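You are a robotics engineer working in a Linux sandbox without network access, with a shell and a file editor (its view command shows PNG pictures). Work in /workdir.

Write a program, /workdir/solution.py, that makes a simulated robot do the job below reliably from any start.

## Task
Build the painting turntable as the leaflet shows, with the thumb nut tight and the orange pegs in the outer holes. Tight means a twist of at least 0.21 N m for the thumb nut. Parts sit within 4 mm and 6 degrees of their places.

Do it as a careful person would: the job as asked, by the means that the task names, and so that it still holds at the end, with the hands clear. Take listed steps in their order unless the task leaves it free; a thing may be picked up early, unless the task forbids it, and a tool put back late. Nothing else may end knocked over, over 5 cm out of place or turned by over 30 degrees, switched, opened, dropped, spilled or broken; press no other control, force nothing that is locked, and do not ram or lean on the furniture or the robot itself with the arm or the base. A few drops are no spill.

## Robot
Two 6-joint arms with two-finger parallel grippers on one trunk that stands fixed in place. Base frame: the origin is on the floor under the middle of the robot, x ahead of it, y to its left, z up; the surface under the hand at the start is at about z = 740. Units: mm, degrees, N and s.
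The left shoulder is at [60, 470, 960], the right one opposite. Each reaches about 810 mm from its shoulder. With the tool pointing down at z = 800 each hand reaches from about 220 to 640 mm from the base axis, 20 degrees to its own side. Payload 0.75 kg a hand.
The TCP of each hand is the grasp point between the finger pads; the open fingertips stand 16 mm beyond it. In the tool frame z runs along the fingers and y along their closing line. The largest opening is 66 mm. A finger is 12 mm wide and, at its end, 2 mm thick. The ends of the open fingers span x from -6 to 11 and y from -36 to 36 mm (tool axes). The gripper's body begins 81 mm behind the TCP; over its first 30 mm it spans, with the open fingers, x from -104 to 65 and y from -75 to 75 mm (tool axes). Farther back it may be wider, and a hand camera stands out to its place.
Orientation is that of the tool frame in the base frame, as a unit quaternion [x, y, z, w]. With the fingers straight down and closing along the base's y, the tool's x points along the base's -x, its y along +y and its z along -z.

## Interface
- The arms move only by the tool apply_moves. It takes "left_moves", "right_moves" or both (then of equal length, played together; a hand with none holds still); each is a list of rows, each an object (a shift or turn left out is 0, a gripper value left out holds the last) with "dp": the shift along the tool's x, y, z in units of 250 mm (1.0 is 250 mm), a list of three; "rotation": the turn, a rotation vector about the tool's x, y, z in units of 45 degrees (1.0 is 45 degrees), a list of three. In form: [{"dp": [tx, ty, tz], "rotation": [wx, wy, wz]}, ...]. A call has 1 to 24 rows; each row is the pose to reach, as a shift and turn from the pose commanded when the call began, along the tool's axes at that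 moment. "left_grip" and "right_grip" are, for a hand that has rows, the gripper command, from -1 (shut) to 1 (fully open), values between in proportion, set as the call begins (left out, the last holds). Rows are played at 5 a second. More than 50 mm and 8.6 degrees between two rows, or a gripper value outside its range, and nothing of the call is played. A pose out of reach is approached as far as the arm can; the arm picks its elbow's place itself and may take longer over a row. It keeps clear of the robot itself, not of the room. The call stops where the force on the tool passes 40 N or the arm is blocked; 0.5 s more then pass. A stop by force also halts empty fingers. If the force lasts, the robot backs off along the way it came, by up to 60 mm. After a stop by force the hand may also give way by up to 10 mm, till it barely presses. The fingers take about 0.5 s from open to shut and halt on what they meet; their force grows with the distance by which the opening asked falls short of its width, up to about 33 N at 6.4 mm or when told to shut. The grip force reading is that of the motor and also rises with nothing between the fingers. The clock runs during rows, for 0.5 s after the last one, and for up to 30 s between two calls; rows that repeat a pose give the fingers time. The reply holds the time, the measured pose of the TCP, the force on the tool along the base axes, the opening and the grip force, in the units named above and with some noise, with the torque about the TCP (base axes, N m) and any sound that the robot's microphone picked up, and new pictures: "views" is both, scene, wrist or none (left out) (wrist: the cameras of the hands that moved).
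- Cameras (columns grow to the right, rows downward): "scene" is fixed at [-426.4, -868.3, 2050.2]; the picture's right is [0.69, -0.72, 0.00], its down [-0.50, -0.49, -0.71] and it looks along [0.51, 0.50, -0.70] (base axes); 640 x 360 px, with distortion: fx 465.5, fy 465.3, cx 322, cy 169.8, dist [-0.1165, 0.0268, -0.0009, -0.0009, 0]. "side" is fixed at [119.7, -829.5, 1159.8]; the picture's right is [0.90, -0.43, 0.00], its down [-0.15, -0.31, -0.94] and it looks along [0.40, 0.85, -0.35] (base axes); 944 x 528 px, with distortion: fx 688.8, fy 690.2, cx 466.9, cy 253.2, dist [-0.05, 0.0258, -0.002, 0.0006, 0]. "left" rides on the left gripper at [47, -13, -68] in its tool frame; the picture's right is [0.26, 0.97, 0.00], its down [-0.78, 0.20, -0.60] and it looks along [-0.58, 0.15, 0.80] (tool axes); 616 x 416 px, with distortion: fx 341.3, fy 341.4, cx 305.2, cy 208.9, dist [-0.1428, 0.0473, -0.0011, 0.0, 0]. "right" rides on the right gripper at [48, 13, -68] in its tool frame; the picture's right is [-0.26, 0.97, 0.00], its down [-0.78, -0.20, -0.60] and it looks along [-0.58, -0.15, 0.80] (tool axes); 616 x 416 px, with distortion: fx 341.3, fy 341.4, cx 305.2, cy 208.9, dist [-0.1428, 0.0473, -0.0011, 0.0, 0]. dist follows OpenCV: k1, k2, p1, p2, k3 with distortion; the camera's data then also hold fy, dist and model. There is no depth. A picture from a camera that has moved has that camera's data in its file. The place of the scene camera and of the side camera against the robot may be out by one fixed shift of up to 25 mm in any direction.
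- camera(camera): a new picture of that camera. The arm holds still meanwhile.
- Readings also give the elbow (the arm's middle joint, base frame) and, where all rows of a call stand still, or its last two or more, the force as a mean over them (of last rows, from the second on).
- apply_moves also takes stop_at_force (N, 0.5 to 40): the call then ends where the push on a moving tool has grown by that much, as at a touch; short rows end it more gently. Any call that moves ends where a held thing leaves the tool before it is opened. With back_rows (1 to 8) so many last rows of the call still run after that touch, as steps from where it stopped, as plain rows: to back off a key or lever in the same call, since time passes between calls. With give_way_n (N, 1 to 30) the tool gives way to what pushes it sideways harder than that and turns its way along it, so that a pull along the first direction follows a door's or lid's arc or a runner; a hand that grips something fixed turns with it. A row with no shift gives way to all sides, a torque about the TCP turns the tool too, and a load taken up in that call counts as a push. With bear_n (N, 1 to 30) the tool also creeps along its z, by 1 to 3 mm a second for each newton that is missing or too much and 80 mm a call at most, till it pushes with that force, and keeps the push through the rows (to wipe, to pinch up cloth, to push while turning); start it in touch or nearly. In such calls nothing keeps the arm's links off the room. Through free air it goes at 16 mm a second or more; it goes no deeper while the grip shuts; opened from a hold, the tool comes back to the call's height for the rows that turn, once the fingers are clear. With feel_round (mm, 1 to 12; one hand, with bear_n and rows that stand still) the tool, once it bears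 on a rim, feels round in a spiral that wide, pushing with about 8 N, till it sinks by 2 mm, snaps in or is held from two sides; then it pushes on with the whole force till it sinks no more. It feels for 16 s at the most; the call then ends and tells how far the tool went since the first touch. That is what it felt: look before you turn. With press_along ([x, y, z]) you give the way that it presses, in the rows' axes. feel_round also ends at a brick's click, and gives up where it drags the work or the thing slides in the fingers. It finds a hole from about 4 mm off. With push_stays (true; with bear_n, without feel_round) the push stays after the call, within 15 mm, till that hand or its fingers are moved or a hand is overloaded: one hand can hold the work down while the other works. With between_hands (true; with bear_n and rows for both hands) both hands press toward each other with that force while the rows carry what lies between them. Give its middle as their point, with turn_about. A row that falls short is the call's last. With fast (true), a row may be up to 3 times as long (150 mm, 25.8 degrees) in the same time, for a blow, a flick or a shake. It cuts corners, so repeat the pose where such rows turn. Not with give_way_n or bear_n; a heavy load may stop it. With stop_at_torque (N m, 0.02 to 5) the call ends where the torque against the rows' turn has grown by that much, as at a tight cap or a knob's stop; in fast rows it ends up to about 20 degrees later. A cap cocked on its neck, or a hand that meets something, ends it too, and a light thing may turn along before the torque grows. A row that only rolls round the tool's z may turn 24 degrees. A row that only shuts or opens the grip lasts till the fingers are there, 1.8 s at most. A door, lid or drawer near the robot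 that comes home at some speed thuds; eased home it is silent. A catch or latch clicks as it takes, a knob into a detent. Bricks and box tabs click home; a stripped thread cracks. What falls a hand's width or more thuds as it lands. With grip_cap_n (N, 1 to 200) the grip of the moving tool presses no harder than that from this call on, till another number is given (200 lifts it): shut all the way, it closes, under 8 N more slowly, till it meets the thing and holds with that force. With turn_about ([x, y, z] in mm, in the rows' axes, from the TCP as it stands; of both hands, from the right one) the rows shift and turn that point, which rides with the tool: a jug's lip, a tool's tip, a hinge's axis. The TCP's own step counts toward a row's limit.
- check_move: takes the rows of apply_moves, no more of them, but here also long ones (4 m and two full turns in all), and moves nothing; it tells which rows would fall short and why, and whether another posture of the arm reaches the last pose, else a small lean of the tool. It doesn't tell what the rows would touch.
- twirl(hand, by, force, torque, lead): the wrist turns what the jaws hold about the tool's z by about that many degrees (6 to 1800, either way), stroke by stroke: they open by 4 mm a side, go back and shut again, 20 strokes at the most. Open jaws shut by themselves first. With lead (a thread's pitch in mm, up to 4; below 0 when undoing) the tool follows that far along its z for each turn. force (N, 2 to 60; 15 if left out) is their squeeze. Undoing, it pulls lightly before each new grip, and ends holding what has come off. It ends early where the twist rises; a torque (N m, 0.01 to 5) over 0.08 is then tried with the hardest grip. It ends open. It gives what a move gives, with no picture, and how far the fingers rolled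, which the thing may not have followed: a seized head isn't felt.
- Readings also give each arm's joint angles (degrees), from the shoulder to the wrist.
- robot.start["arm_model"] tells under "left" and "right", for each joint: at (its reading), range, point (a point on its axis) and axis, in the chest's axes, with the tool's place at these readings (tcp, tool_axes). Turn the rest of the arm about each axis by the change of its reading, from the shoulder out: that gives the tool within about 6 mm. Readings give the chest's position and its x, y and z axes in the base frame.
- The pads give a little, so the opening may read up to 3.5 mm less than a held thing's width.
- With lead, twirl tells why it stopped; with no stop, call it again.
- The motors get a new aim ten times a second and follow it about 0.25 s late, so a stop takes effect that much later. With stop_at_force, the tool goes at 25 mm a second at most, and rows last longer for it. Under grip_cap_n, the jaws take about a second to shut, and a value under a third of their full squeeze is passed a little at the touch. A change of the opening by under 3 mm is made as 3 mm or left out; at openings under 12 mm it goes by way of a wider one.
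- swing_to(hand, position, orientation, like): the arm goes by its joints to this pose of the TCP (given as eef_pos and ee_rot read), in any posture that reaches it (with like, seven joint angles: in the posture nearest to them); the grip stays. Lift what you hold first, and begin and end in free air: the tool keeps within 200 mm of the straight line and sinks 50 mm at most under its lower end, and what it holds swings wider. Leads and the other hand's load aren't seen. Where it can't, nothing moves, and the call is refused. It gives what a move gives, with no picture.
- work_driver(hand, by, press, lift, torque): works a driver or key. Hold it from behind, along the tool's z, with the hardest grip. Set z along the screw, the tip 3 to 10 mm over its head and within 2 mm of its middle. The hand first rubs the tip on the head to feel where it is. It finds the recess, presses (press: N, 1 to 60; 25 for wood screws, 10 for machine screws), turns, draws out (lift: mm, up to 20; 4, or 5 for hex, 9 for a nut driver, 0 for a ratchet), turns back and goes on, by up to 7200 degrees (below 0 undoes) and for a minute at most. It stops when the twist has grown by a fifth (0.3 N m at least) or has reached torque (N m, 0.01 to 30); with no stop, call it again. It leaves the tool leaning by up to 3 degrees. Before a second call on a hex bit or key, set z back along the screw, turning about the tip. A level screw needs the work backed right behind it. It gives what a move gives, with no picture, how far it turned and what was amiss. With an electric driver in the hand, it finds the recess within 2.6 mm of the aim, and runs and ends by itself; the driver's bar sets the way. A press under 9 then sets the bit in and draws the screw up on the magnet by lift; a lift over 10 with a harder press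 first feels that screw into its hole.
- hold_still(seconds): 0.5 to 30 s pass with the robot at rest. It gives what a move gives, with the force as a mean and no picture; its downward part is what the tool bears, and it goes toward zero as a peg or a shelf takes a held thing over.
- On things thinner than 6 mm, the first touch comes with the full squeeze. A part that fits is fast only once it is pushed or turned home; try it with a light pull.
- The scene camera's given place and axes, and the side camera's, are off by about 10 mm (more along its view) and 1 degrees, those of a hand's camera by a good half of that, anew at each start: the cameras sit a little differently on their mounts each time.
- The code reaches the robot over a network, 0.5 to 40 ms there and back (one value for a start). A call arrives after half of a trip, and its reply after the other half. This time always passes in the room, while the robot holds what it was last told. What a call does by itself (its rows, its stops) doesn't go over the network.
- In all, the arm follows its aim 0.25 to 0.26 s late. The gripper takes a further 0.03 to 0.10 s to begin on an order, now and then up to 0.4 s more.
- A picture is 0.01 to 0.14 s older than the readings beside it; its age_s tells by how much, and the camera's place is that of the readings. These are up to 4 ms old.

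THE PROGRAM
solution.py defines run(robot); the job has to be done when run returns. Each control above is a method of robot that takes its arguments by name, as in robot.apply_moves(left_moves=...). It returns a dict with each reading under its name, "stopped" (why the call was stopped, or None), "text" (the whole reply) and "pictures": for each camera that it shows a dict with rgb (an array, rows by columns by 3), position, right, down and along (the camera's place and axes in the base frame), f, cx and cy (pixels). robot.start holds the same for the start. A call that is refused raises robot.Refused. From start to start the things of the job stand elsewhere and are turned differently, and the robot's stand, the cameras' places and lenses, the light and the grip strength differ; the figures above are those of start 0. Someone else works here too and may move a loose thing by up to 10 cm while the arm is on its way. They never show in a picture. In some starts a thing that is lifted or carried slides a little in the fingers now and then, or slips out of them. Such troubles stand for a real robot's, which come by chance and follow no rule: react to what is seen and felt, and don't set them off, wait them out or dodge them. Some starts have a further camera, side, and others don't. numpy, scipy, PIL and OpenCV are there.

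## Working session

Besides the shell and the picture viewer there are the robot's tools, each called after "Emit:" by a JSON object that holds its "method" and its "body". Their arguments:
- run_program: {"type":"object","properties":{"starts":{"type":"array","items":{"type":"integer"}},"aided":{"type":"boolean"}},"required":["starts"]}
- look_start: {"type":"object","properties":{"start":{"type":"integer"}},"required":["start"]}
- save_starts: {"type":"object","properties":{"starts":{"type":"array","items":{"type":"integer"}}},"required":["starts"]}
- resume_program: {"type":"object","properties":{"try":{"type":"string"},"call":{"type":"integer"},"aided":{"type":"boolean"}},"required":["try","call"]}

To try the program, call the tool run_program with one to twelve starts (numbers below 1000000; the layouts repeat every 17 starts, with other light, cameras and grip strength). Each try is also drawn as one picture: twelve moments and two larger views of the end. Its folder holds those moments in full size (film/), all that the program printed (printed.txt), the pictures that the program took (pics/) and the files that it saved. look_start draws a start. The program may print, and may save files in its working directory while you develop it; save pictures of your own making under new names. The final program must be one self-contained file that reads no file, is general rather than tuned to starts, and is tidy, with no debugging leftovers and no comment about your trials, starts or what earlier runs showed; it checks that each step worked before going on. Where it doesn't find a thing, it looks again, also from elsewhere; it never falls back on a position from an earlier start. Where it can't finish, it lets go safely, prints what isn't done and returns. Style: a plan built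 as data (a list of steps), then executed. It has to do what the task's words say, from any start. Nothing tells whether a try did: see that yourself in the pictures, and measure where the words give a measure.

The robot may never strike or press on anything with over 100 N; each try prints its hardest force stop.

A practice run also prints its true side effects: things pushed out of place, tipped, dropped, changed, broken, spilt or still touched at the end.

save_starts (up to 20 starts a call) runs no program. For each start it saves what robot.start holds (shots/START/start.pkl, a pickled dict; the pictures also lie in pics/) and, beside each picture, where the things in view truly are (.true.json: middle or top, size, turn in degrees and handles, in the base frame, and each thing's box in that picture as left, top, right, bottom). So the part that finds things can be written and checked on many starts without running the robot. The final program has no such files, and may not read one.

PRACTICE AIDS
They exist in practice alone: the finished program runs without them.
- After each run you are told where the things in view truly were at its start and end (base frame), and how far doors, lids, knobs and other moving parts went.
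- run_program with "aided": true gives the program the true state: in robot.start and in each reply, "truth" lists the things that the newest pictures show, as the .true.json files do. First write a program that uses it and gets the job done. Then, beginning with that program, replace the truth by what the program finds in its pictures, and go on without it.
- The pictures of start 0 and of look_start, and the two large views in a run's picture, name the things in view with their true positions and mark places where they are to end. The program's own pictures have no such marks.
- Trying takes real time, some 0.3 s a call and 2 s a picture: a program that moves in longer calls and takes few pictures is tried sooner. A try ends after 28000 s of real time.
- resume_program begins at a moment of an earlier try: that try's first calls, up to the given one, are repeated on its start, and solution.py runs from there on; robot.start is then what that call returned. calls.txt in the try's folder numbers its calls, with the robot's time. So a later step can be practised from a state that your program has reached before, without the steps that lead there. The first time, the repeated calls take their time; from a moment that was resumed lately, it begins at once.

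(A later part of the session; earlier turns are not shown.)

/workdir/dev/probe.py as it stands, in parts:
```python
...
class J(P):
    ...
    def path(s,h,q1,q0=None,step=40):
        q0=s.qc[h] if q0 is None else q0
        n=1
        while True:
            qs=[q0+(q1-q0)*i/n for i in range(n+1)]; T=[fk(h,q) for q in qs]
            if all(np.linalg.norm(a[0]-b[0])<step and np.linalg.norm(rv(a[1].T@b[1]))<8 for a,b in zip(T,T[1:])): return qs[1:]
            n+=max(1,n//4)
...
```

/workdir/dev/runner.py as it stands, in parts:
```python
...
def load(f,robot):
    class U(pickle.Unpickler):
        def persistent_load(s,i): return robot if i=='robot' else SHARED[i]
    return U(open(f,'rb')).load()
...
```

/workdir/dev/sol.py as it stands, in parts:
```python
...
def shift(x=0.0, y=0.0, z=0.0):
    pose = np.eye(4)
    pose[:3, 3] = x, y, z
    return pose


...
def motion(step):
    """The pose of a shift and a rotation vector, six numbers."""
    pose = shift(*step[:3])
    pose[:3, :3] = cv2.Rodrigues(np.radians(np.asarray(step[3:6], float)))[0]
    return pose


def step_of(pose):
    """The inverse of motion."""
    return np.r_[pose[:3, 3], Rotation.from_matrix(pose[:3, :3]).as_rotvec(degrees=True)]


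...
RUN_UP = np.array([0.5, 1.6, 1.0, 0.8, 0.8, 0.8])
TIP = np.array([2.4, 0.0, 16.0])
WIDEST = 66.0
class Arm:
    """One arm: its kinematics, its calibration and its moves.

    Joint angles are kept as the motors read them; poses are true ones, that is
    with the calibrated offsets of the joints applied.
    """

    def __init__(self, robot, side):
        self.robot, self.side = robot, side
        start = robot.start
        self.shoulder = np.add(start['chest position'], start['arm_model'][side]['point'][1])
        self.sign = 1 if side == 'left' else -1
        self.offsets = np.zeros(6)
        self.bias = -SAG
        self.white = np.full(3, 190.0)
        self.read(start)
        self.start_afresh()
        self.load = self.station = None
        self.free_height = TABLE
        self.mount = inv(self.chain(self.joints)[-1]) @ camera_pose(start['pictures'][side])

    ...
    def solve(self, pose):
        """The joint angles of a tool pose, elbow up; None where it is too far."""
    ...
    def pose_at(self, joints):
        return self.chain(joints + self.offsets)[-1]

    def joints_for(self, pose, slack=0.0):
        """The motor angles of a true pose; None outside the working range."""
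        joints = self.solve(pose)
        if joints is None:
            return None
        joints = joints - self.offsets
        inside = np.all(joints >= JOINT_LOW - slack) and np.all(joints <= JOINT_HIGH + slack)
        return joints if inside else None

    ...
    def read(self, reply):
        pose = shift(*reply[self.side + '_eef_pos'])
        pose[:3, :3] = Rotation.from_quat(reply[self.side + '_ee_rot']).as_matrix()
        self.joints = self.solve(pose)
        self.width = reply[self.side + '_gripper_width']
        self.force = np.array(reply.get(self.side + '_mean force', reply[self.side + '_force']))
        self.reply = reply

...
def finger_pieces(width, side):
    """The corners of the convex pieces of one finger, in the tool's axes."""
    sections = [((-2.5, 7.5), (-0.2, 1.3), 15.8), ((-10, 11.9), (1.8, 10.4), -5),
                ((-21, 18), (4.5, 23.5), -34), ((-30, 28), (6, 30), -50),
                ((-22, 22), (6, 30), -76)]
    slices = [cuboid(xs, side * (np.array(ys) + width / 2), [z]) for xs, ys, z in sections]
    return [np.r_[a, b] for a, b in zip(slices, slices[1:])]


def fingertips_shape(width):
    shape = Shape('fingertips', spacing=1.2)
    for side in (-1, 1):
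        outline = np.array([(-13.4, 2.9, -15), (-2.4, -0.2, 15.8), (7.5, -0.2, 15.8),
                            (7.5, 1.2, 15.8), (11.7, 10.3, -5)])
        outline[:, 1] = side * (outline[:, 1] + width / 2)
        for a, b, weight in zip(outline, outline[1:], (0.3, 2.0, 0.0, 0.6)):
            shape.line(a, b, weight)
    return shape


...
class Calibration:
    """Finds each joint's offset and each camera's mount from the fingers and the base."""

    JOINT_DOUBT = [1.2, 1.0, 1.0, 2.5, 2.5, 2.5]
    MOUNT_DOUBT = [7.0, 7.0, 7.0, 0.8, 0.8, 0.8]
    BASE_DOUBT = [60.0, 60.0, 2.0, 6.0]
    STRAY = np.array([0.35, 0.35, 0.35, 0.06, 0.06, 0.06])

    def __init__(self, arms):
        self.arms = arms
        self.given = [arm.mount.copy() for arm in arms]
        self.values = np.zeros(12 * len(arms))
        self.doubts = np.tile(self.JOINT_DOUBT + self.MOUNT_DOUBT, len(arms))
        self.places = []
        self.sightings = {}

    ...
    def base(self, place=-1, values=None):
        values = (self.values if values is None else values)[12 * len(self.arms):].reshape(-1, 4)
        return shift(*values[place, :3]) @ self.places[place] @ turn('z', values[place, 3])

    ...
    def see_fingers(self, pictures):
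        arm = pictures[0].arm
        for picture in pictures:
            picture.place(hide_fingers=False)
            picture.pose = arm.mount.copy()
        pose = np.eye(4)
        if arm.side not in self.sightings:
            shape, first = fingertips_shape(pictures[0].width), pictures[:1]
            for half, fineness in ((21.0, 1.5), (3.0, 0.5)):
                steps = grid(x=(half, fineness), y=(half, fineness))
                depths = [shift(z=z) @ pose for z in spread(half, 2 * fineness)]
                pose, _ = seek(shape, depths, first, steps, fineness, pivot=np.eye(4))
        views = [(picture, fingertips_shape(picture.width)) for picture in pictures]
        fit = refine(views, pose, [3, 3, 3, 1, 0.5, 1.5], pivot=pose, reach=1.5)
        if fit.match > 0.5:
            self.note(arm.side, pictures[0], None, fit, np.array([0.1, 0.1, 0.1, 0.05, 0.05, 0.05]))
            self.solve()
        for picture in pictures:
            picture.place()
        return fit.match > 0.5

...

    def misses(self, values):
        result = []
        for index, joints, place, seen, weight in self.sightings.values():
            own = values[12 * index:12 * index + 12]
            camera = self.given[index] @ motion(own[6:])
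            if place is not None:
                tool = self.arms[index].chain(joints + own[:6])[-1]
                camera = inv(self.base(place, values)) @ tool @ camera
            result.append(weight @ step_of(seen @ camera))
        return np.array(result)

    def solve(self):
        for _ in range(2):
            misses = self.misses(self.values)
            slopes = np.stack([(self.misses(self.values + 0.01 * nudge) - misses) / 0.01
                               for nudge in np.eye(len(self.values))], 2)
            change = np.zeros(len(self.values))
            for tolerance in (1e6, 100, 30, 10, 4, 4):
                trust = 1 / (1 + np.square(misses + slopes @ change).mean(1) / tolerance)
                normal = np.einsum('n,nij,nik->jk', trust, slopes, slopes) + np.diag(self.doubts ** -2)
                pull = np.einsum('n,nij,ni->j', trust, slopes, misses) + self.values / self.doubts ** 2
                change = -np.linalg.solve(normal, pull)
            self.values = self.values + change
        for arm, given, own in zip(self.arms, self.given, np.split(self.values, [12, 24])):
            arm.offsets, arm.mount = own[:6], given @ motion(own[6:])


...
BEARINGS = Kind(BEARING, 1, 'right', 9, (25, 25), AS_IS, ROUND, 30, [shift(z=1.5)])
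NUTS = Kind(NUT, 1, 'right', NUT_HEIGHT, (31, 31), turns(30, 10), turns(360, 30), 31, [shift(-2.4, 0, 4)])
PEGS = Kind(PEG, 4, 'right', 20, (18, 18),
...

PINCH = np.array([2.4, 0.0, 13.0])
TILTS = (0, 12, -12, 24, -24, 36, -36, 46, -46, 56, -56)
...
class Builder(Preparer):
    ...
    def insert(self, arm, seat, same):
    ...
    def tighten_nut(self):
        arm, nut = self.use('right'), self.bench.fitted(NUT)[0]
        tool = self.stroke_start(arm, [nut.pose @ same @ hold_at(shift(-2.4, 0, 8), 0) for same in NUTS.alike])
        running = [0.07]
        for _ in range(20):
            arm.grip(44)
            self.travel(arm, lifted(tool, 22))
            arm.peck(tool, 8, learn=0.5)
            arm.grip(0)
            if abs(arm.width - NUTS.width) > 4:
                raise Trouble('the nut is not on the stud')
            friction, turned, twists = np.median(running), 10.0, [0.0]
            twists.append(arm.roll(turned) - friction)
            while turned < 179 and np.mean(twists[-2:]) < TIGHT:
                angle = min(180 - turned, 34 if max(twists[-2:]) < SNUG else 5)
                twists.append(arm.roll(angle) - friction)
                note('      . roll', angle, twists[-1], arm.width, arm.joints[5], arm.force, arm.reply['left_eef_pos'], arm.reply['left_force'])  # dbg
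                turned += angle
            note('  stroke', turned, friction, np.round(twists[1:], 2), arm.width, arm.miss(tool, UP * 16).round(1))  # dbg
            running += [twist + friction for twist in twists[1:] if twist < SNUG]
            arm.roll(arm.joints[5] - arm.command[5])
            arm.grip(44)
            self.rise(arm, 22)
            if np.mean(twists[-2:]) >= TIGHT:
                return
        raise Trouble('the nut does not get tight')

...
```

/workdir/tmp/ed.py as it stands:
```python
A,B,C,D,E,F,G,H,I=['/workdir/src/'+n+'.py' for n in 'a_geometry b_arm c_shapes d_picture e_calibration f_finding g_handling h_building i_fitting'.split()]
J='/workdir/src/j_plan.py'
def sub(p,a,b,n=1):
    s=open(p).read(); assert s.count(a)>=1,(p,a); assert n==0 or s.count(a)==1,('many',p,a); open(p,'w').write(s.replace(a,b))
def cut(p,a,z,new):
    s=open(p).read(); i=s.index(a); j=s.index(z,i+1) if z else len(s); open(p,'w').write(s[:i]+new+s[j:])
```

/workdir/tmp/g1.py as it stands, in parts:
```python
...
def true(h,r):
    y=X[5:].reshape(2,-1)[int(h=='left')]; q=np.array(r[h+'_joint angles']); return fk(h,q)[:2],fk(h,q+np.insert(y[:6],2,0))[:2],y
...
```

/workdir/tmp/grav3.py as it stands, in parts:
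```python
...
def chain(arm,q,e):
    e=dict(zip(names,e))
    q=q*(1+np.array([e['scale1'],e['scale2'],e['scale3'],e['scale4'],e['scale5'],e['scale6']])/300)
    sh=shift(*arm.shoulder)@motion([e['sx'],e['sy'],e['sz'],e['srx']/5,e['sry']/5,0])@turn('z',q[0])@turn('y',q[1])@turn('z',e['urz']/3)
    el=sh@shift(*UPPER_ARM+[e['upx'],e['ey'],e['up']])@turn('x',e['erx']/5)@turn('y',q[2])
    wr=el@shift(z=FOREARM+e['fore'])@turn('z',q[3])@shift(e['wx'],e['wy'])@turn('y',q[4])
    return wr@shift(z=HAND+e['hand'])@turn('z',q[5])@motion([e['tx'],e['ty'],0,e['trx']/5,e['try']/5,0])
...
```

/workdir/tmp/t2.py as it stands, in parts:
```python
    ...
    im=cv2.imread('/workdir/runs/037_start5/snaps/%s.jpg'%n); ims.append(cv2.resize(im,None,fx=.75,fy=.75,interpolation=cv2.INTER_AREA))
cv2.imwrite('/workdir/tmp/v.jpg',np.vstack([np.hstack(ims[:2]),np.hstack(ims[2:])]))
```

```bash
cd /workdir; cp -r src tmp/src_v4; cat > tmp/e1.py <<'E'
import sys; sys.path.insert(0,'/workdir/tmp')
from ed import *
sub(B,"TIP = np.array([2.4, 0.0, 16.0])","TIP = np.array([3.2, 0.0, 16.0])")
sub(B,"""    Joint angles are kept as the motors read them; poses are true ones, that is
    with the calibrated offsets of the joints applied.""","""    Joint angles are kept as the motors read them; poses are true ones, that is
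    with the calibrated offsets of the joints and of the arm's footing applied.""")
sub(B,"        self.offsets = np.zeros(6)\n","        self.offsets, self.footing = np.zeros(6), np.eye(4)\n")
sub(B,"        return self.chain(joints + self.offsets)[-1]","        return self.footing @ self.chain(joints + self.offsets)[-1]")
sub(B,"        joints = self.solve(pose)\n        if joints is None:","        joints = self.solve(inv(self.footing) @ pose)\n        if joints is None:")
sub(C,"""    sections = [((-2.5, 7.5), (-0.2, 1.3), 15.8), ((-10, 11.9), (1.8, 10.4), -5),
                ((-21, 18), (4.5, 23.5), -34), ((-30, 28), (6, 30), -50),""","""    sections = [((-1.7, 8.3), (-0.2, 1.3), 15.8), ((-9.2, 12.7), (1.8, 10.4), -5),
                ((-20.2, 18.8), (4.5, 23.5), -34), ((-29.2, 28.8), (6, 30), -50),""")
sub(C,"""[(-13.4, 2.9, -15), (-2.4, -0.2, 15.8), (7.5, -0.2, 15.8),
                            (7.5, 1.2, 15.8), (11.7, 10.3, -5)]""","""[(-12.6, 2.9, -14.8), (-1.6, -0.2, 16), (8.3, -0.2, 16),
                            (8.3, 1.2, 16), (12.5, 10.3, -4.8)]""")
sub(G,"PINCH = np.array([2.4, 0.0, 13.0])","PINCH = np.array([3.2, 0.0, 13.0])")
sub(F,"[shift(-2.4, 0, 4)]","[shift(-TIP[0], 0, 4)]")
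sub(I,"shift(-2.4, 0, 8)","shift(-TIP[0], 0, 8)")
sub(E,'''    """Finds each joint's offset and each camera's mount from the fingers and the base."""

    JOINT_DOUBT = [1.2, 1.0, 1.0, 2.5, 2.5, 2.5]
    MOUNT_DOUBT = [7.0, 7.0, 7.0, 0.8, 0.8, 0.8]
''','''    """Finds each arm's joint offsets, camera mount and footing from the fingers and the base."""

    ARM_DOUBT = [1.2, 1.0, 1.0, 2.5, 2.5, 2.5] + [7.0, 7.0, 7.0, 0.8, 0.8, 0.8] + [1.0, 2.0, 0.6, 0.3, 0.35, 0.01]
''')
sub(E,"""        self.values = np.zeros(12 * len(arms))
        self.doubts = np.tile(self.JOINT_DOUBT + self.MOUNT_DOUBT, len(arms))
""","""        self.doubts = np.tile(self.ARM_DOUBT, len(arms))
        self.values = np.zeros(len(self.doubts))
""")
sub(E,"[12 * len(self.arms):]","[len(self.ARM_DOUBT) * len(self.arms):]")
sub(E,"np.array([0.1, 0.1, 0.1, 0.05, 0.05, 0.05])","np.array([0.15, 0.15, 0.15, 0.2, 0.2, 0.1])")
cut(E,"    def misses(self, values):","    def solve(self):",'''    def settings(self, values):
        """For each arm its joints' offsets, its camera's mount and its footing."""
        for arm, given, own in zip(self.arms, self.given, np.split(values, [18, 36])):
            yield own[:6], given @ motion(own[6:12]), shift(*arm.shoulder) @ motion(own[12:]) @ shift(*-arm.shoulder)

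    def misses(self, values):
        result, settings = [], list(self.settings(values))
        for index, joints, place, seen, weight in self.sightings.values():
            offsets, camera, footing = settings[index]
            if place is not None:
                tool = footing @ self.arms[index].chain(joints + offsets)[-1]
                camera = inv(self.base(place, values)) @ tool @ camera
            result.append(weight @ step_of(seen @ camera))
        return np.array(result)

''')
cut(E,"        for arm, given, own in zip(self.arms, self.given, np.split(self.values, [12, 24])):",None,'''        for arm, setting in zip(self.arms, self.settings(self.values)):
            arm.offsets, arm.mount, arm.footing = setting
''')
E
python3 tmp/e1.py; grep -n "2\.4" src/*.py; grep -n "drag\|TROUBLE\|!!\|shut\|hold\|step" runs/045_start7/log.txt | sed -n '/step 3/,/step 4/p' | cut -c1-170 | head -80
```

```text
src/c_shapes.py:214:    side = [(10, -10, 0), (10, -2.4, 0), (5, -2.4, 0), (5, 2.4, 0), (10, 2.4, 0)]
src/i_fitting.py:7:HOPS = [(*(0.8 * np.sqrt(n) * np.array([np.cos(2.4 * n), np.sin(2.4 * n)])), 0) for n in range(10)]
148:  96 === step 3 draw the base nearer wall 302 cpu 48
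149:  96 hold (552.6 17.1 791.0 y-163.3 l136.0)
154: 101       . r z791.0 e [-0.6 -0.8 -2.5] r [ 0.1  0.2 -0.2] dq [-0.03  0.07  0.28 -0.01 -0.2   0.41] tr [ 0.4  0.1 -0.4  1.2 -0.3 -0.4] F [-5. -7.  3.] hold 
155: 102   shut 9.90
156: 103       . r z787.9 e [-0.   0.1  0. ] r [-0.  -0.   0.1] dq [-0.01  0.   -0.    0.05 -0.04 -0.15] tr [ 1.2 -0.5  0.   0.2 -0.6  0.2] F [-2. -3.  2.] hold [-1.  0. 
157: 104       . r z787.9 e [-0.2  0.4  0.2] r [-0.2 -0.4  0.1] dq [ 0.15  0.02  0.11 -0.84 -0.03  0.48] tr [ 2.  -1.2 -0.5  0.3 -0.8 -0.5] F [-0. -6. -6.] hold [-2.  0. 
158: 104     drag [559.38  19.63   0.  ] [-6.53 -0.44  0.  ] -0.12 [ 2.  -1.2 -0.5  0.3 -0.8 -0.5] [-0.5 -5.5 -6. ] 9.90 779.70
159: 105     drag [559.6   19.88   0.  ] [-13.49  -0.69   0.  ] -0.20 [ 2.2 -1.9  0.6  0.5 -0.8 -0.1] [ 6.9  5.5 -3.1] 9.90 779.66
160: 106     drag [555.14  18.16   0.  ] [-15.77   1.03   0.  ] -0.03 [ 2.5 -2.   0.5  1.3 -0.  -0.8] [14.1 11.1 -6.5] 9.90 779.54
161: 107     drag [548.97  16.1    0.  ] [-9.6   3.09  0.  ] 0.20 [ 2.8 -2.   0.7  1.3 -0.1 -0.6] [14.3 11.1 -7.3] 9.90 779.93
162: 108     drag [546.3   15.41   0.  ] [-13.67   3.78   0.  ] 0.49 [ 3.2 -2.1  0.8  1.5 -0.2 -0.7] [14.   9.8 -6.4] 9.90 779.82
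163: 109     drag [540.9   14.41   0.  ] [-8.28  4.78  0.  ] 0.59 [ 3.5 -2.1  0.8  1.5 -0.3 -0.6] [13.1  7.5 -5.3] 9.90 780.09
164: 110     drag [537.58  14.37   0.  ] [-11.69   4.81   0.  ] 0.77 [ 3.7 -2.   0.6  1.4 -0.5 -0.6] [14.   7.4 -6.4] 9.90 779.86
165: 111     drag [533.59  14.22   0.  ] [-14.45   4.96   0.  ] 1.01 [ 4.1 -2.   0.7  1.4 -0.6 -0.8] [14.4  7.9 -5. ] 9.90 780.04
166: 112     drag [528.38  14.29   0.  ] [-9.24  4.9   0.  ] 1.12 [ 4.4 -2.1  1.   1.1 -0.8 -0.6] [14.   6.  -5.9] 9.90 779.82
167: 113     drag [523.73  15.09   0.  ] [-11.33   4.1    0.  ] 0.91 [ 4.6 -1.9  0.5  1.6 -0.6 -1.1] [12.1  2.7 -4.6] 9.90 779.93
168: 114     drag [518.73  15.92   0.  ] [-13.08   3.27   0.  ] 0.56 [ 4.8 -1.8  0.4  1.4 -0.5 -0.8] [11.7  3.4 -4.5] 9.90 780.23
169: 115     drag [511.06  17.51   0.  ] [-12.15   1.68   0.  ] 0.38 [ 4.9 -1.9  0.5  1.4 -0.6 -0.7] [12.2  2.6 -4. ] 9.90 780.11
170: 116     drag [504.22  18.3    0.  ] [-12.05   0.89   0.  ] -0.01 [ 4.9 -1.8  0.3  1.7 -0.5 -0.6] [12.   3.5 -3.5] 9.90 780.32
171: 117     drag [497.15  19.28   0.  ] [-11.72  -0.1    0.  ] -0.09 [ 4.9 -1.9  0.5  1.6 -0.5 -0.4] [13.7  5.4 -5.7] 9.90 779.91
172: 118     drag [488.67  19.76   0.  ] [-9.99 -0.57  0.  ] -0.16 [ 4.7 -1.8  0.4  1.6 -0.5 -0.4] [13.8  7.  -4.4] 9.90 780.29
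173: 119     drag [481.32  20.68   0.  ] [-9.38 -1.49  0.  ] -0.50 [ 4.6 -1.8  0.2  1.8 -0.3 -0.4] [13.5  6.1 -5.6] 9.90 780.10
174: 120     drag [474.71  20.23   0.  ] [-9.51 -1.04  0.  ] -0.29 [ 4.5 -1.7 -0.1  2.6 -0.2 -1.4] [11.4  4.1 -3.5] 9.90 780.22
175: 121     drag [468.82  20.19   0.  ] [-10.36  -1.01   0.  ] -0.03 [ 4.4 -1.8  0.1  2.4 -0.3 -1.3] [12.   4.2 -4.8] 9.90 780.10
176: 122     drag [461.44  19.98   0.  ] [-9.73 -0.79  0.  ] -0.10 [ 4.3 -1.7 -0.   2.5 -0.3 -1.4] [12.3  5.1 -5.5] 9.50 780.19
177: 123     drag [455.86  19.96   0.  ] [-10.89  -0.78   0.  ] -0.08 [ 4.3 -1.8  0.2  2.4 -0.3 -1.2] [12.4  7.1 -6.5] 9.50 780.28
178: 124     drag [449.39  19.56   0.  ] [-11.16  -0.38   0.  ] -0.09 [ 4.3 -1.8  0.1  2.4 -0.2 -1.3] [13.3  7.7 -6.2] 9.50 780.38
179: 125     drag [441.72  19.46   0.  ] [-10.24  -0.27   0.  ] -0.18 [ 4.2 -1.7 -0.1  2.7 -0.2 -1.4] [11.4  5.5 -5. ] 9.50 780.27
180: 126     drag [434.34  19.65   0.  ] [-9.59 -0.46  0.  ] -0.13 [ 4.1 -1.6 -0.2  2.6 -0.2 -1.4] [11.9  6.2 -4.9] 9.50 780.35
181: 127     drag [430.29  19.53   0.  ] [-12.29  -0.34   0.  ] -0.12 [ 4.2 -1.8  0.   2.8 -0.2 -1.4] [12.   6.6 -5.4] 9.50 780.26
182: 128     drag [422.23  19.08   0.  ] [-10.66   1.24   0.  ] -0.38 [ 4.2 -1.8  0.3  1.9 -0.6 -0.6] [11.3  5.3 -5.1] 9.50 780.28
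183: 129     drag [415.55  19.07   0.  ] [-10.41   2.37   0.  ] -0.87 [ 4.2 -1.7 -0.   2.2 -0.4 -0.8] [11.7  5.5 -5.8] 9.50 780.27
184: 130     drag [412.28  19.41   0.  ] [-13.57   3.16   0.  ] -0.90 [ 4.5 -1.7  0.   2.4 -0.3 -0.8] [12.4  4.7 -4.6] 9.50 780.36
185: 131     drag [404.07  20.29   0.  ] [-11.78   3.42   0.  ] -0.74 [ 4.6 -1.6 -0.2  2.2 -0.2 -1. ] [10.   3.8 -3.3] 9.90 780.50
186: 132     drag [397.44  20.68   0.  ] [-11.58   4.16   0.  ] -0.70 [ 4.6 -1.5 -0.1  1.8 -0.6 -0.6] [11.3  1.9 -2.7] 9.50 780.62
187: 133     drag [390.84  22.6    0.  ] [-11.41   3.37   0.  ] -1.00 [ 4.7 -1.4 -0.3  1.8 -0.4 -0.6] [ 9.3  2.  -5.7] 9.50 780.49
188: 134     drag [381.47  25.05   0.  ] [-8.47  2.04  0.  ] -0.97 [ 4.4 -1.4 -0.4  1.8 -0.7 -0.8] [ 8.   1.1 -8. ] 9.50 780.74
189: 135     drag [375.35  27.82   0.  ] [-8.77  0.41  0.  ] -1.73 [ 4.3 -1.4 -0.5  2.3 -0.3 -0.9] [ 9.   0.3 -2.2] 9.50 780.34
190: 136     drag [369.18  28.77   0.  ] [-9.03  0.58  0.  ] -1.47 [ 4.2 -1.4 -0.6  2.5 -0.3 -1.4] [8.2 1.2 0.2] 9.50 780.72
191: 137     drag [363.85  28.78   0.  ] [-10.14   1.7    0.  ] -1.67 [ 4.2 -1.4 -0.5  2.3 -0.4 -0.6] [ 9.7  2.8 -4.3] 9.50 780.77
192: 138     drag [355.36  30.66   0.  ] [-8.08  0.95  0.  ] -1.41 [ 3.9 -1.3 -0.7  2.3 -0.5 -1.1] [ 7.4  0.5 -5.9] 9.50 781.02
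193: 139 !! stopped in row 1 (right hand): the held thing left the tool; the commanded pose is now the measured one
194: 139 TROUBLE draw the base nearer the right arm was stopped Traceback (most recent call last):
208: 141       . r z795.9 e [-4.6  1.  -1.1] r [-0.   0.6  0.3] dq [ 0.32 -0.11  0.1   0.86 -0.17 -0.5 ] tr [-0.1 -1.2  0.3  0.4 -0.1  0.3] F [ 2.  7. -4.] hold 
212: 146       . l z1031.4 e [-2.5 -1.2  1.9] r [-0.  -1.3 -0.4] dq [-0.77 -1.47  0.55  0.23 -0.36 -0.43] tr [ 0.9  0.6 -0.8 -0.2  0.5  0.5] F [ 0.  0. -2.] hold 
213: 146 hold (552.6 17.1 791.0 y-163.3 l136.0)
219: 152       . r z791.0 e [-1.  -1.2 -2.3] r [-0.3  0.4 -0. ] dq [-0.03  0.08  0.03  0.52  0.27 -0.52] tr [-0.1  0.2  0.3 -1.4 -1.   1.4] F [-5. -7.  3.] hold 
220: 153   shut 0.00
221: 154       . r z789.8 e [-6.1  8.3  0.9] r [-0.2 -0.5  1.3] dq [ 0.85  0.15 -0.28 -0.41 -0.14 -0.25] tr [-0.2 -0.5  0.7 -1.3 -0.8  1.1] F [-2. -3.  2.] hold [-1.  0. 
222: 155       . r z789.8 e [-12.1  16.5   3.2] r [-0.3 -1.2  2.5] dq [ 1.75  0.14 -0.37 -1.37 -0.36  0.03] tr [-0.2 -1.2  0.4 -1.2 -0.8  0.8] F [ 0.  1. -2.] hold [-2.  
223: 155     drag [547.52  35.66   0.  ] [  5.33 -16.48   0.  ] -2.44 [-0.2 -1.2  0.4 -1.2 -0.8  0.8] [ 0.5  1.3 -1.7] 0.00 782.70
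224: 156     drag [548.96  29.09   0.  ] [ 3.89 -9.9   0.  ] -1.98 [-0.4 -1.9  1.2 -1.7 -0.8  1.6] [ 7.   9.7 -4.5] 0.00 779.20
225: 157     drag [551.72  22.87   0.  ] [-5.61 -3.68  0.  ] -1.39 [-0.4 -1.8  0.8 -0.9 -0.4  1.1] [ 6.6  9.5 -4.1] 0.00 779.33
226: 158     drag [550.59  20.39   0.  ] [-11.22  -1.2    0.  ] -0.92 [-0.1 -1.8  1.2 -1.5 -0.3  1.8] [ 6.9  9.  -3.8] 0.00 780.52
227: 159     drag [543.39  18.53   0.  ] [-10.76   0.66   0.  ] -0.28 [-0.1 -1.6  0.7 -1.2 -0.2  1.2] [ 6.8  8.8 -4. ] 0.00 779.98
228: 160     drag [536.72  18.46   0.  ] [-10.83   0.73   0.  ] -0.24 [-0.1 -1.6  0.4 -1.  -0.   1.1] [ 5.9  8.5 -4.3] 0.00 779.47
229: 161     drag [530.66  19.11   0.  ] [-11.52   0.07   0.  ] -0.20 [-0.1 -1.5  0.5 -1.  -0.   1.2] [ 5.2  8.2 -4.7] 0.00 780.86
230: 162     drag [523.26  20.19   0.  ] [-10.86  -1.01   0.  ] 0.00 [-0.2 -1.6  0.7 -1.4 -0.2  1.3] [ 5.8  8.7 -3.7] 0.00 781.03
231: 163     drag [517.29  19.69   0.  ] [-11.63  -0.5    0.  ] 0.23 [-0.2 -1.7  1.1 -1.4 -0.6  1.4] [ 5.   7.9 -4.4] 0.00 781.71
232: 164     drag [510.08  17.73   0.  ] [-11.17   1.46   0.  ] 0.06 [-0.1 -1.5  0.6 -1.2 -0.4  1.3] [ 5.3  8.2 -4.1] 0.00 781.20
233: 165     drag [503.45  19.73   0.  ] [-11.28  -0.54   0.  ] 0.06 [-0.2 -1.6  0.9 -1.1 -0.4  1.2] [ 5.2  8.1 -3.5] 0.00 781.10
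234: 166     drag [496.63  19.51   0.  ] [-11.21  -0.32   0.  ] 0.08 [-0.2 -1.6  1.  -1.5 -0.6  1.6] [ 5.   7.7 -3.9] 0.00 781.77
235: 167     drag [489.96  19.17   0.  ] [-11.27   0.02   0.  ] 0.12 [-0.2 -1.6  1.  -1.5 -0.6  1.5] [ 4.9  8.2 -3.6] 0.00 781.86
236: 168     drag [483.21  18.92   0.  ] [-11.27   0.26   0.  ] 0.15 [-0.2 -1.5  0.8 -1.2 -0.7  1.2] [ 4.3  7.2 -3.8] 0.00 782.56
237: 169     drag [476.51  18.35   0.  ] [-11.31   0.84   0.  ] 0.00 [-0.1 -1.3  0.5 -1.3 -0.3  1.3] [ 4.6  7.1 -4.5] 0.00 782.45
238: 170     drag [469.79  20.39   0.  ] [-11.34  -1.21   0.  ] -0.16 [-0.1 -1.4  0.7 -1.1 -0.2  1.2] [ 4.6  7.  -3.2] 0.00 782.96
239: 171     drag [462.42  20.3    0.  ] [-10.71  -1.11   0.  ] -0.27 [-0.2 -1.3  0.6 -1.1 -0.   1.2] [ 3.7  6.2 -4. ] 0.00 783.15
240: 172     drag [456.52  19.61   0.  ] [-11.55  -0.42   0.  ] -0.40 [-0.  -1.3  0.6 -1.2  0.3  1.6] [ 4.3  7.5 -3.6] 0.00 783.04
241: 173     drag [449.45  19.2    0.  ] [-11.22  -0.02   0.  ] -0.30 [-0.  -1.2  0.4 -1.   0.5  1.3] [ 3.4  6.8 -3.8] 0.00 783.04
242: 174     drag [442.37  18.94   0.  ] [-10.89   0.25   0.  ] -0.05 [-0.1 -1.2  0.1  0.   0.5  0.1] [ 4.6  6.6 -4.2] 0.00 782.76
243: 175     drag [436.59  19.14   0.  ] [-11.85   0.05   0.  ] -0.02 [-0.1 -1.2  0.2 -0.1  0.5  0.4] [ 3.6  5.8 -3.7] 0.00 783.24
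244: 176     drag [428.84  19.3    0.  ] [-10.84  -0.11   0.  ] 0.05 [-0.2 -1.2  0.2 -0.   0.2  0.3] [ 3.8  6.9 -3.7] 0.00 783.53
245: 177     drag [423.25  18.99   0.  ] [-11.68   1.32   0.  ] -0.44 [-0.1 -1.2  0.3 -0.1  0.2  0.5] [ 3.1  6.4 -4. ] 0.00 783.72
246: 178     drag [415.99  19.31   0.  ] [-10.84   2.13   0.  ] -0.97 [-0.  -1.1 -0.1  0.2  0.6  0.2] [ 3.8  5.9 -4. ] 0.00 783.61
247: 179     drag [408.92  21.29   0.  ] [-10.2    1.28   0.  ] -1.07 [-0.1 -1.   0.2 -0.7  0.4  1.1] [ 2.6  6.7 -3.7] 0.00 784.52
248: 180     drag [403.23  20.82   0.  ] [-10.95   2.89   0.  ] -0.87 [-0.  -1.  -0.  -0.3  0.4  0.5] [ 1.9  4.8 -4.3] 0.00 784.09
249: 181     drag [399.26  22.41   0.  ] [-13.41   2.43   0.  ] -1.32 [ 0.3 -1.   0.1 -0.2  0.7  1. ] [ 3.5  5.7 -3.8] 0.00 784.78
250: 182     drag [395.75  20.72   0.  ] [-16.32   5.24   0.  ] -0.29 [ 0.7 -0.9  0.2 -0.1  0.3  0.4] [ 4.2  5.8 -3.5] 0.00 785.83
251: 183     drag [391.9   20.39   0.  ] [-12.47   5.57   0.  ] 0.19 [ 1.3 -0.9  0.2  0.3  0.2  0.5] [ 4.   3.4 -1.7] 0.00 787.02
252: 184     drag [388.29  19.69   0.  ] [-15.29   7.41   0.  ] 0.25 [ 1.7 -0.7 -0.1  0.4 -0.1  0.4] [ 4.8  0.5 -2.1] 0.00 787.79
```

```bash
cd /workdir; grep -n "drag\|TROUBLE\|!!\|shut\|hold (\|step" runs/045_start8/log.txt | sed -n '/step 3/,/step 4/p' | cut -c1-150 | head -30; for s in 9 10 11 12 13 14 15 16 18 19; do echo $s; grep "hold (\|dragged\|calibrated\|way" runs/045_start$s/log.txt | grep -v step | cut -c1-70; done
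```

```text
201: 142 === step 3 draw the base nearer wall 408 cpu 73
202: 142 hold (553.4 17.8 789.7 y-163.1 l136.0)
210: 150   shut 9.30
213: 152     drag [547.35  34.35   0.  ] [  6.27 -14.46   0.  ] -1.86 [ 0.1 -1.1 -0.7 -1.1 -0.7 -0.2] [ -0.9  -0.7 -11.2] 9.60 778.40
214: 153     drag [546.1   35.71   0.  ] [  7.51 -15.82   0.  ] -1.93 [-0.7 -2.   0.9 -1.1 -0.9 -0.1] [ 4.5  9.6 -5.8] 9.60 778.14
215: 154     drag [545.39  33.84   0.  ] [  8.23 -13.94   0.  ] -2.43 [-1.3 -2.   0.5 -0.6  0.2 -0.4] [ 8.8 15.9 -8. ] 9.30 778.22
216: 155     drag [544.51  32.04   0.  ] [  9.1  -12.14   0.  ] -2.39 [-2.  -2.   0.6 -0.6  0.4 -0.2] [ 6.7 16.5 -7.6] 9.30 778.43
217: 156     drag [544.26  30.18   0.  ] [  9.35 -10.28   0.  ] -2.25 [-2.6 -2.   0.5 -0.9  0.5  0.2] [ 6.5 16.7 -6.8] 9.30 778.42
218: 157     drag [544.18  29.12   0.  ] [ 2.66 -9.22  0.  ] -2.09 [-3.2 -1.8  0.1 -0.6  0.7  0. ] [ 3.8 15.9 -7. ] 9.60 778.42
219: 158     drag [544.09  25.58   0.  ] [-4.03 -5.68  0.  ] -1.56 [-3.4 -1.8  0.4 -1.1  0.6  0.6] [ 6.2 15.8 -7.8] 9.60 778.58
220: 159     drag [544.27  19.18   0.  ] [-11.     0.72   0.  ] -0.37 [-3.1 -1.9  0.5 -1.2  0.3  0.5] [ 4.7 16.2 -6.5] 9.60 778.59
221: 160     drag [543.57  14.59   0.  ] [-17.08   5.3    0.  ] 0.44 [-2.5 -2.   0.7 -0.8  0.3  0.3] [ 6.8 16.7 -7.8] 9.60 778.54
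222: 161     drag [542.21   9.41   0.  ] [-15.72  10.49   0.  ] 1.47 [-1.6 -2.1  0.9 -0.7  0.1  0.1] [ 8.9 14.2 -9.6] 9.60 778.67
223: 162     drag [540.9    6.76   0.  ] [-14.4   13.14   0.  ] 1.88 [-0.5 -2.   0.5 -0.4  0.2 -0.3] [ 9.9 13.8 -9. ] 9.60 778.56
224: 163     drag [540.27   6.19   0.  ] [-13.77  13.7    0.  ] 2.17 [ 0.4 -2.   0.5 -0.4  0.  -0.3] [10.1 11.8 -9.1] 9.60 778.81
225: 164     drag [539.75   5.86   0.  ] [-13.26  14.04   0.  ] 2.32 [ 1.3 -1.8  0.3 -0.2  0.  -0.4] [ 8.3  5.5 -8. ] 9.60 778.88
226: 165     drag [538.6    5.47   0.  ] [-12.1   14.42   0.  ] 2.77 [ 2.1 -1.8  0.2 -0.1 -0.5 -0.9] [ 6.6  0.3 -6.3] 9.60 778.91
227: 166 TROUBLE draw the base nearer the base does not slide Traceback (most recent call last):
240: 173 hold (553.4 17.8 789.7 y-163.1 l136.0)
247: 180   shut 3.80
250: 182     drag [555.42  25.39   0.  ] [-1.8  -5.49  0.  ] -1.14 [ 0.9 -1.  -0.9 -1.2 -1.   0.7] [-3.6 -6.8 -9.3] 3.80 778.44
251: 183     drag [550.54  31.54   0.  ] [ -3.7  -11.64   0.  ] -1.82 [ 0.1 -1.6  0.  -0.4 -0.5  0.3] [ 4.5  6.6 -3.5] 3.80 778.67
252: 184     drag [547.28  28.33   0.  ] [-7.23 -8.43  0.  ] -1.72 [ 0.1 -1.7  0.2 -0.9  0.2  0.8] [12.1 15.1 -8.4] 3.80 779.02
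253: 185     drag [543.85  23.98   0.  ] [-10.58  -4.08   0.  ] -0.90 [ 0.1 -2.   0.7 -0.7  0.1  0.6] [10.5 14.9 -7.5] 3.80 778.96
254: 186     drag [539.56  19.17   0.  ] [-13.07   0.72   0.  ] -0.51 [ 0.4 -1.8  0.3 -0.6  0.5  0.6] [11.  13.6 -7.7] 3.80 779.07
255: 187     drag [535.81  16.06   0.  ] [-16.1    3.84   0.  ] 0.17 [ 0.9 -1.9  0.6 -1.2  0.3  1.2] [11.3 12.6 -8.6] 3.80 779.20
256: 188     drag [531.47  12.83   0.  ] [-11.75   7.07   0.  ] 0.67 [ 1.5 -1.9  0.5 -0.7  0.2  0.9] [11.3 11.3 -8.3] 3.80 779.22
257: 189     drag [529.7   12.03   0.  ] [-16.77   7.87   0.  ] 1.23 [ 2.  -2.   0.7 -0.5 -0.1  0.7] [12.3  9.9 -8.3] 3.80 779.22
258: 190     drag [524.41  10.74   0.  ] [-11.48   9.15   0.  ] 1.43 [ 2.5 -1.8  0.1  0.6 -0.  -0.4] [12.4  9.8 -7.6] 3.80 779.58
259: 191     drag [522.5   10.68   0.  ] [-9.57  9.21  0.  ] 1.46 [ 3.2 -1.7  0.1 -0.2 -0.2  0.5] [10.1  3.6 -7.4] 3.80 779.45
9
  17 calibrated right (565.2 8.5 769.0 y-0.8 l0.0) [ 0.05  0.14 -0.13 
  41 calibrated left (556.4 19.6 767.9 y0.0 l0.0) [-0.77 -0.01  0.21  
  67 way (328.0 25.0 767.9 y-7.0 l0.0)
  89 hold (549.5 17.5 789.4 y-163.0 l136.0)
 142 dragged (323.1 25.4 767.9 y-6.9 l0.0)
 156 calibrated right (327.0 25.6 767.4 y-8.9 l0.0) [ 1.19  0.46 -0.43
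 167 calibrated left (327.5 26.4 767.4 y-9.0 l0.0) [-0.76  0.14  0.06 
10
  17 calibrated right (561.1 21.6 767.8 y0.0 l0.0) [-0.04 -0.16  0.16 
  41 calibrated left (559.5 23.0 768.4 y0.2 l0.0) [-0.44  0.21 -0.34  
  68 way (328.0 45.0 768.4 y-7.0 l0.0)
  68 hold (553.6 20.3 790.3 y-154.8 l140.0)
 120 dragged (325.7 45.0 768.4 y-6.6 l0.0)
 134 calibrated right (329.1 46.6 767.2 y-8.8 l0.0) [ 0.14 -0.19  0.14
 145 calibrated left (329.3 46.7 767.8 y-8.8 l0.0) [-0.44  0.28 -0.42 
11
  17 calibrated right (557.0 27.3 768.9 y0.4 l0.0) [-0.09 -0.09 -0.39 
  41 calibrated left (558.4 24.3 769.0 y0.4 l0.0) [ 1.12 -0.37  0.46 -
  68 way (328.0 45.0 768.9 y-7.0 l0.0)
  71 TROUBLE clear the way of the base the hub was not where it had be
  File "/workdir/dev/sol.py", line 1631, in clear_way
  89 way (328.0 45.0 768.9 y-7.0 l0.0)
 113 hold (553.6 21.2 791.1 y-146.6 l144.0)
 164 dragged (325.5 44.8 768.9 y-6.1 l0.0)
 178 calibrated right (328.0 47.0 767.4 y-0.8 l0.0) [-0.32 -0.19 -0.27
 189 calibrated left (327.3 46.3 768.4 y-0.7 l0.0) [ 1.12 -0.44  0.55 
12
  17 calibrated right (560.1 26.2 769.0 y0.3 l0.0) [-0.07 -0.17 -0.02 
  41 calibrated left (563.4 23.0 768.7 y-0.0 l0.0) [-1.06 -0.02  0.25 
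  68 way (328.0 45.0 768.7 y-7.0 l0.0)
 114 hold (557.5 20.3 790.5 y-155.1 l140.0)
 167 dragged (323.8 48.2 768.7 y-5.9 l0.0)
 179 calibrated right (327.1 49.1 767.2 y-10.8 l0.0) [-0.44 -0.09 -0.1
 190 calibrated left (327.0 49.1 768.1 y-10.8 l0.0) [-1.06  0.03  0.22
13
  17 calibrated right (563.0 20.2 768.1 y0.0 l0.0) [-0.03 -0.06 -0.02 
  41 calibrated left (561.1 21.1 768.7 y0.3 l0.0) [ 0.77 -0.1  -0.29 -
  67 way (328.0 45.0 768.7 y-7.0 l0.0)
  67 hold (556.4 18.1 790.8 y-146.7 l144.0)
 116 dragged (324.8 44.8 768.7 y-6.3 l0.0)
 128 calibrated right (327.2 46.0 768.2 y-0.7 l0.0) [ 0.14 -0.18  0.08
 139 calibrated left (327.3 46.3 767.6 y-0.6 l0.0) [ 0.81 -0.07 -0.34 
14
  17 calibrated right (543.6 27.6 767.7 y0.6 l0.0) [-0.14 -0.3   0.53 
  41 calibrated left (559.0 10.9 767.7 y-1.0 l0.0) [-0.48 -0.36  0.47 
  68 way (328.0 45.0 767.7 y-7.0 l0.0)
  90 hold (553.8 8.7 789.8 y-156.0 l144.0)
 140 dragged (328.1 45.1 767.7 y-6.9 l0.0)
 154 calibrated right (331.6 46.0 767.5 y-13.3 l0.0) [-1.99 -0.37  0.6
 167 calibrated left (330.7 45.3 767.3 y-13.2 l0.0) [-0.44 -0.44  0.56
15
  17 calibrated right (562.2 14.5 768.7 y-0.6 l0.0) [ 0.01 -0.02 -0.08
  41 calibrated left (559.1 18.1 768.5 y-0.3 l0.0) [-0.32 -0.01 -0.01 
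  68 way (328.0 45.0 768.5 y-7.0 l0.0)
  68 hold (552.1 16.1 790.0 y-163.3 l136.0)
 119 dragged (328.5 44.8 768.5 y-6.9 l0.0)
 131 calibrated right (331.6 45.4 767.4 y-22.4 l0.0) [ 0.41  0.02 -0.1
 142 calibrated left (331.8 45.7 768.1 y-22.5 l0.0) [-0.33  0.04 -0.05
16
  17 calibrated right (553.9 19.8 768.2 y0.3 l0.0) [-0.07 -0.13  0.51 
  41 calibrated left (555.7 19.1 768.2 y-0.0 l0.0) [-0.15  0.04 -0.04 
  68 way (328.0 45.0 768.2 y-7.0 l0.0)
  68 hold (548.7 17.0 789.7 y-163.0 l136.0)
 122 dragged (328.2 45.3 768.2 y-6.7 l0.0)
 134 calibrated right (331.8 44.8 769.4 y-6.6 l0.0) [-0.23  0.13  0.24
 145 calibrated left (332.0 44.8 768.4 y-6.8 l0.0) [-0.09  0.1  -0.07 
18
  17 calibrated right (560.4 12.4 767.9 y-0.6 l0.0) [ 0.01  0.15 -0.05
  41 calibrated left (555.2 19.2 767.5 y-0.2 l0.0) [-1.79  0.15  0.16 
  68 way (328.0 45.0 767.5 y-7.0 l0.0)
  68 hold (550.0 16.9 789.7 y-155.3 l144.0)
 120 dragged (321.8 47.1 767.5 y-6.6 l0.0)
 134 calibrated right (325.2 47.8 767.2 y-12.9 l0.0) [ 0.71  0.36 -0.2
 145 calibrated left (325.9 48.3 767.4 y-13.1 l0.0) [-1.78  0.33 -0.03
19
  17 calibrated right (569.4 13.8 768.1 y-0.5 l0.0) [ 0.03  0.19 -0.13
  41 calibrated left (563.9 20.0 768.6 y0.1 l0.0) [-0.41  0.09 -0.3   
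  68 way (328.0 45.0 768.6 y-7.0 l0.0)
  90 hold (556.9 17.9 790.1 y-162.9 l136.0)
 140 dragged (325.2 37.9 768.6 y-6.8 l0.0)
 154 calibrated right (326.7 37.8 768.0 y-6.5 l0.0) [ 0.7   0.23 -0.21
 165 calibrated left (327.0 38.2 768.0 y-6.5 l0.0) [-0.39  0.21 -0.42 
```

```bash
cd /workdir; ls runs | tail -22; ls runs/044_start5 runs/044_start5/film | head -50; cat runs/044_start5/printed.txt | tail -20
```

```text
037_start5
038_start5
039_start5
040_start5
041_start5
042_start5
043_start0
043_start20
043_start5
044_start5
045_start10
045_start11
045_start12
045_start13
045_start14
045_start15
045_start16
045_start18
045_start19
045_start7
045_start8
045_start9
runs/044_start5:
calls.txt
film
film.png
log.txt
pics
printed.txt
snaps
solution.py
state_13_586.pkl
state_14_656.pkl
state_15_690.pkl
state_16_798.pkl
state_17_833.pkl
state_18_853.pkl
state_19_925.pkl

runs/044_start5/film:
00_0s.png
01_51s.png
02_97s.png
03_180s.png
04_280s.png
05_390s.png
06_602s.png
07_792s.png
08_979s.png
09_1206s.png
10_1408s.png
11_1689s.png
Trouble in the step "fit peg 3": the peg was not where it had been
done wall 481 cpu 75 calls 925
```

View /workdir/runs/044_start5/film.png

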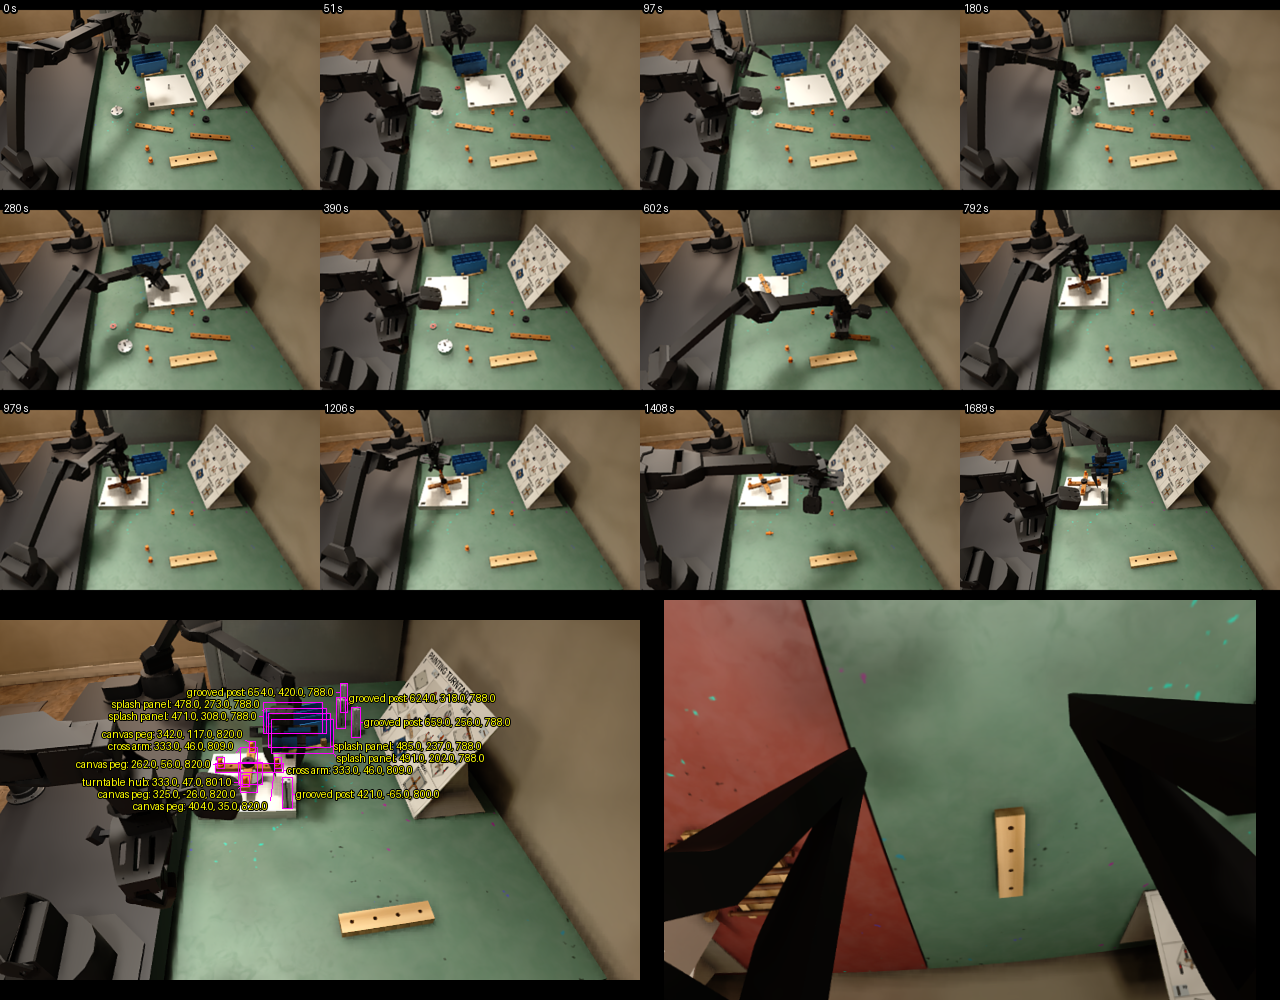

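View /workdir/start0/pics/000_side.png

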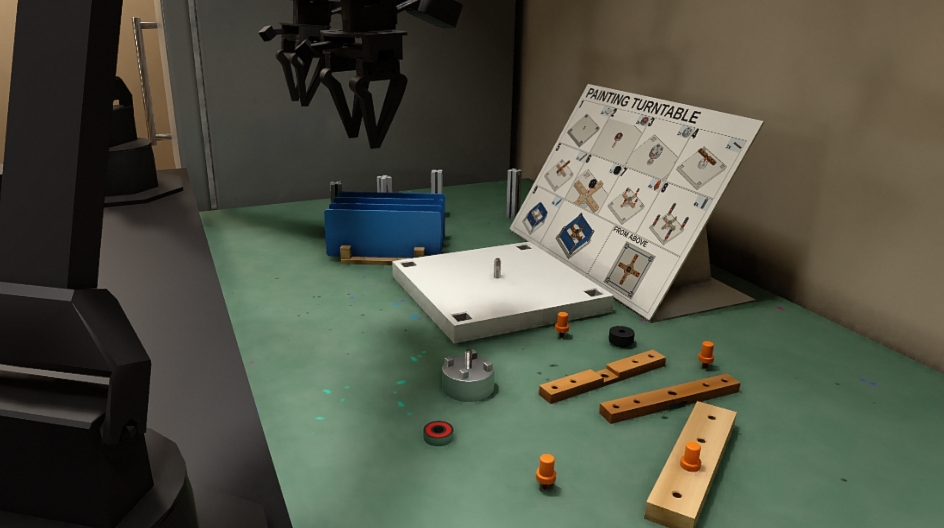

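```bash
cd /workdir; ls shots | head -50 | tr '\n' ' '; f=$(ls shots/*/pics/*scene.true.json | head -1); echo $f; python3 - <<E
import json,glob
names=set()
for f in glob.glob('/workdir/shots/*/pics/*.true.json'):
    d=json.load(open(f))
    for t in (d if isinstance(d,list) else d.get('things',d)):
        names.add(t['name'] if isinstance(t,dict) else t)
print(names)
print(open('$f').read()[:900])
E
```

```text
0 1 10 11 12 13 14 15 16 2 3 4 5 6 7 8 9 shots/12/pics/000_scene.true.json
{'turntable hub', 'ball bearing', 'splash panel', 'canvas peg', 'cross arm', 'grooved post'}
{"time_s": 0.0, "things": [{"name": "ball bearing", "centre": [573.0, -480.0, 744.0], "size": [30.0, 30.0, 9.0], "yaw": 76.0, "tilt": 0, "foot_top_z": [740.0, 749.0], "box": [371, 306, 386, 322]}, {"name": "turntable hub", "centre": [381.0, -58.0, 764.0], "size": [58.0, 58.0, 48.0], "yaw": -10.0, "tilt": 0, "foot_top_z": [740.0, 788.0], "box": [246, 177, 268, 199]}, {"name": "cross arm", "centre": [410.0, -261.0, 746.0], "size": [170.0, 22.0, 12.0], "yaw": 2.0, "tilt": 0, "foot_top_z": [740.0, 752.0], "box": [245, 233, 316, 262]}, {"name": "cross arm", "centre": [607.0, -292.0, 746.0], "size": [170.0, 22.0, 12.0], "yaw": 26.0, "tilt": 180, "foot_top_z": [740.0, 752.0], "box": [334, 217, 389, 263]}, {"name": "canvas peg", "centre": [298.0, -71.0, 756.0], "size": [18.0, 18.0, 33.0], "yaw": -95.0, "tilt": 0, "foot_top_z": [740.0, 773.0], "box": [224, 191, 231, 201]}, {"name": "grooved post"
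```

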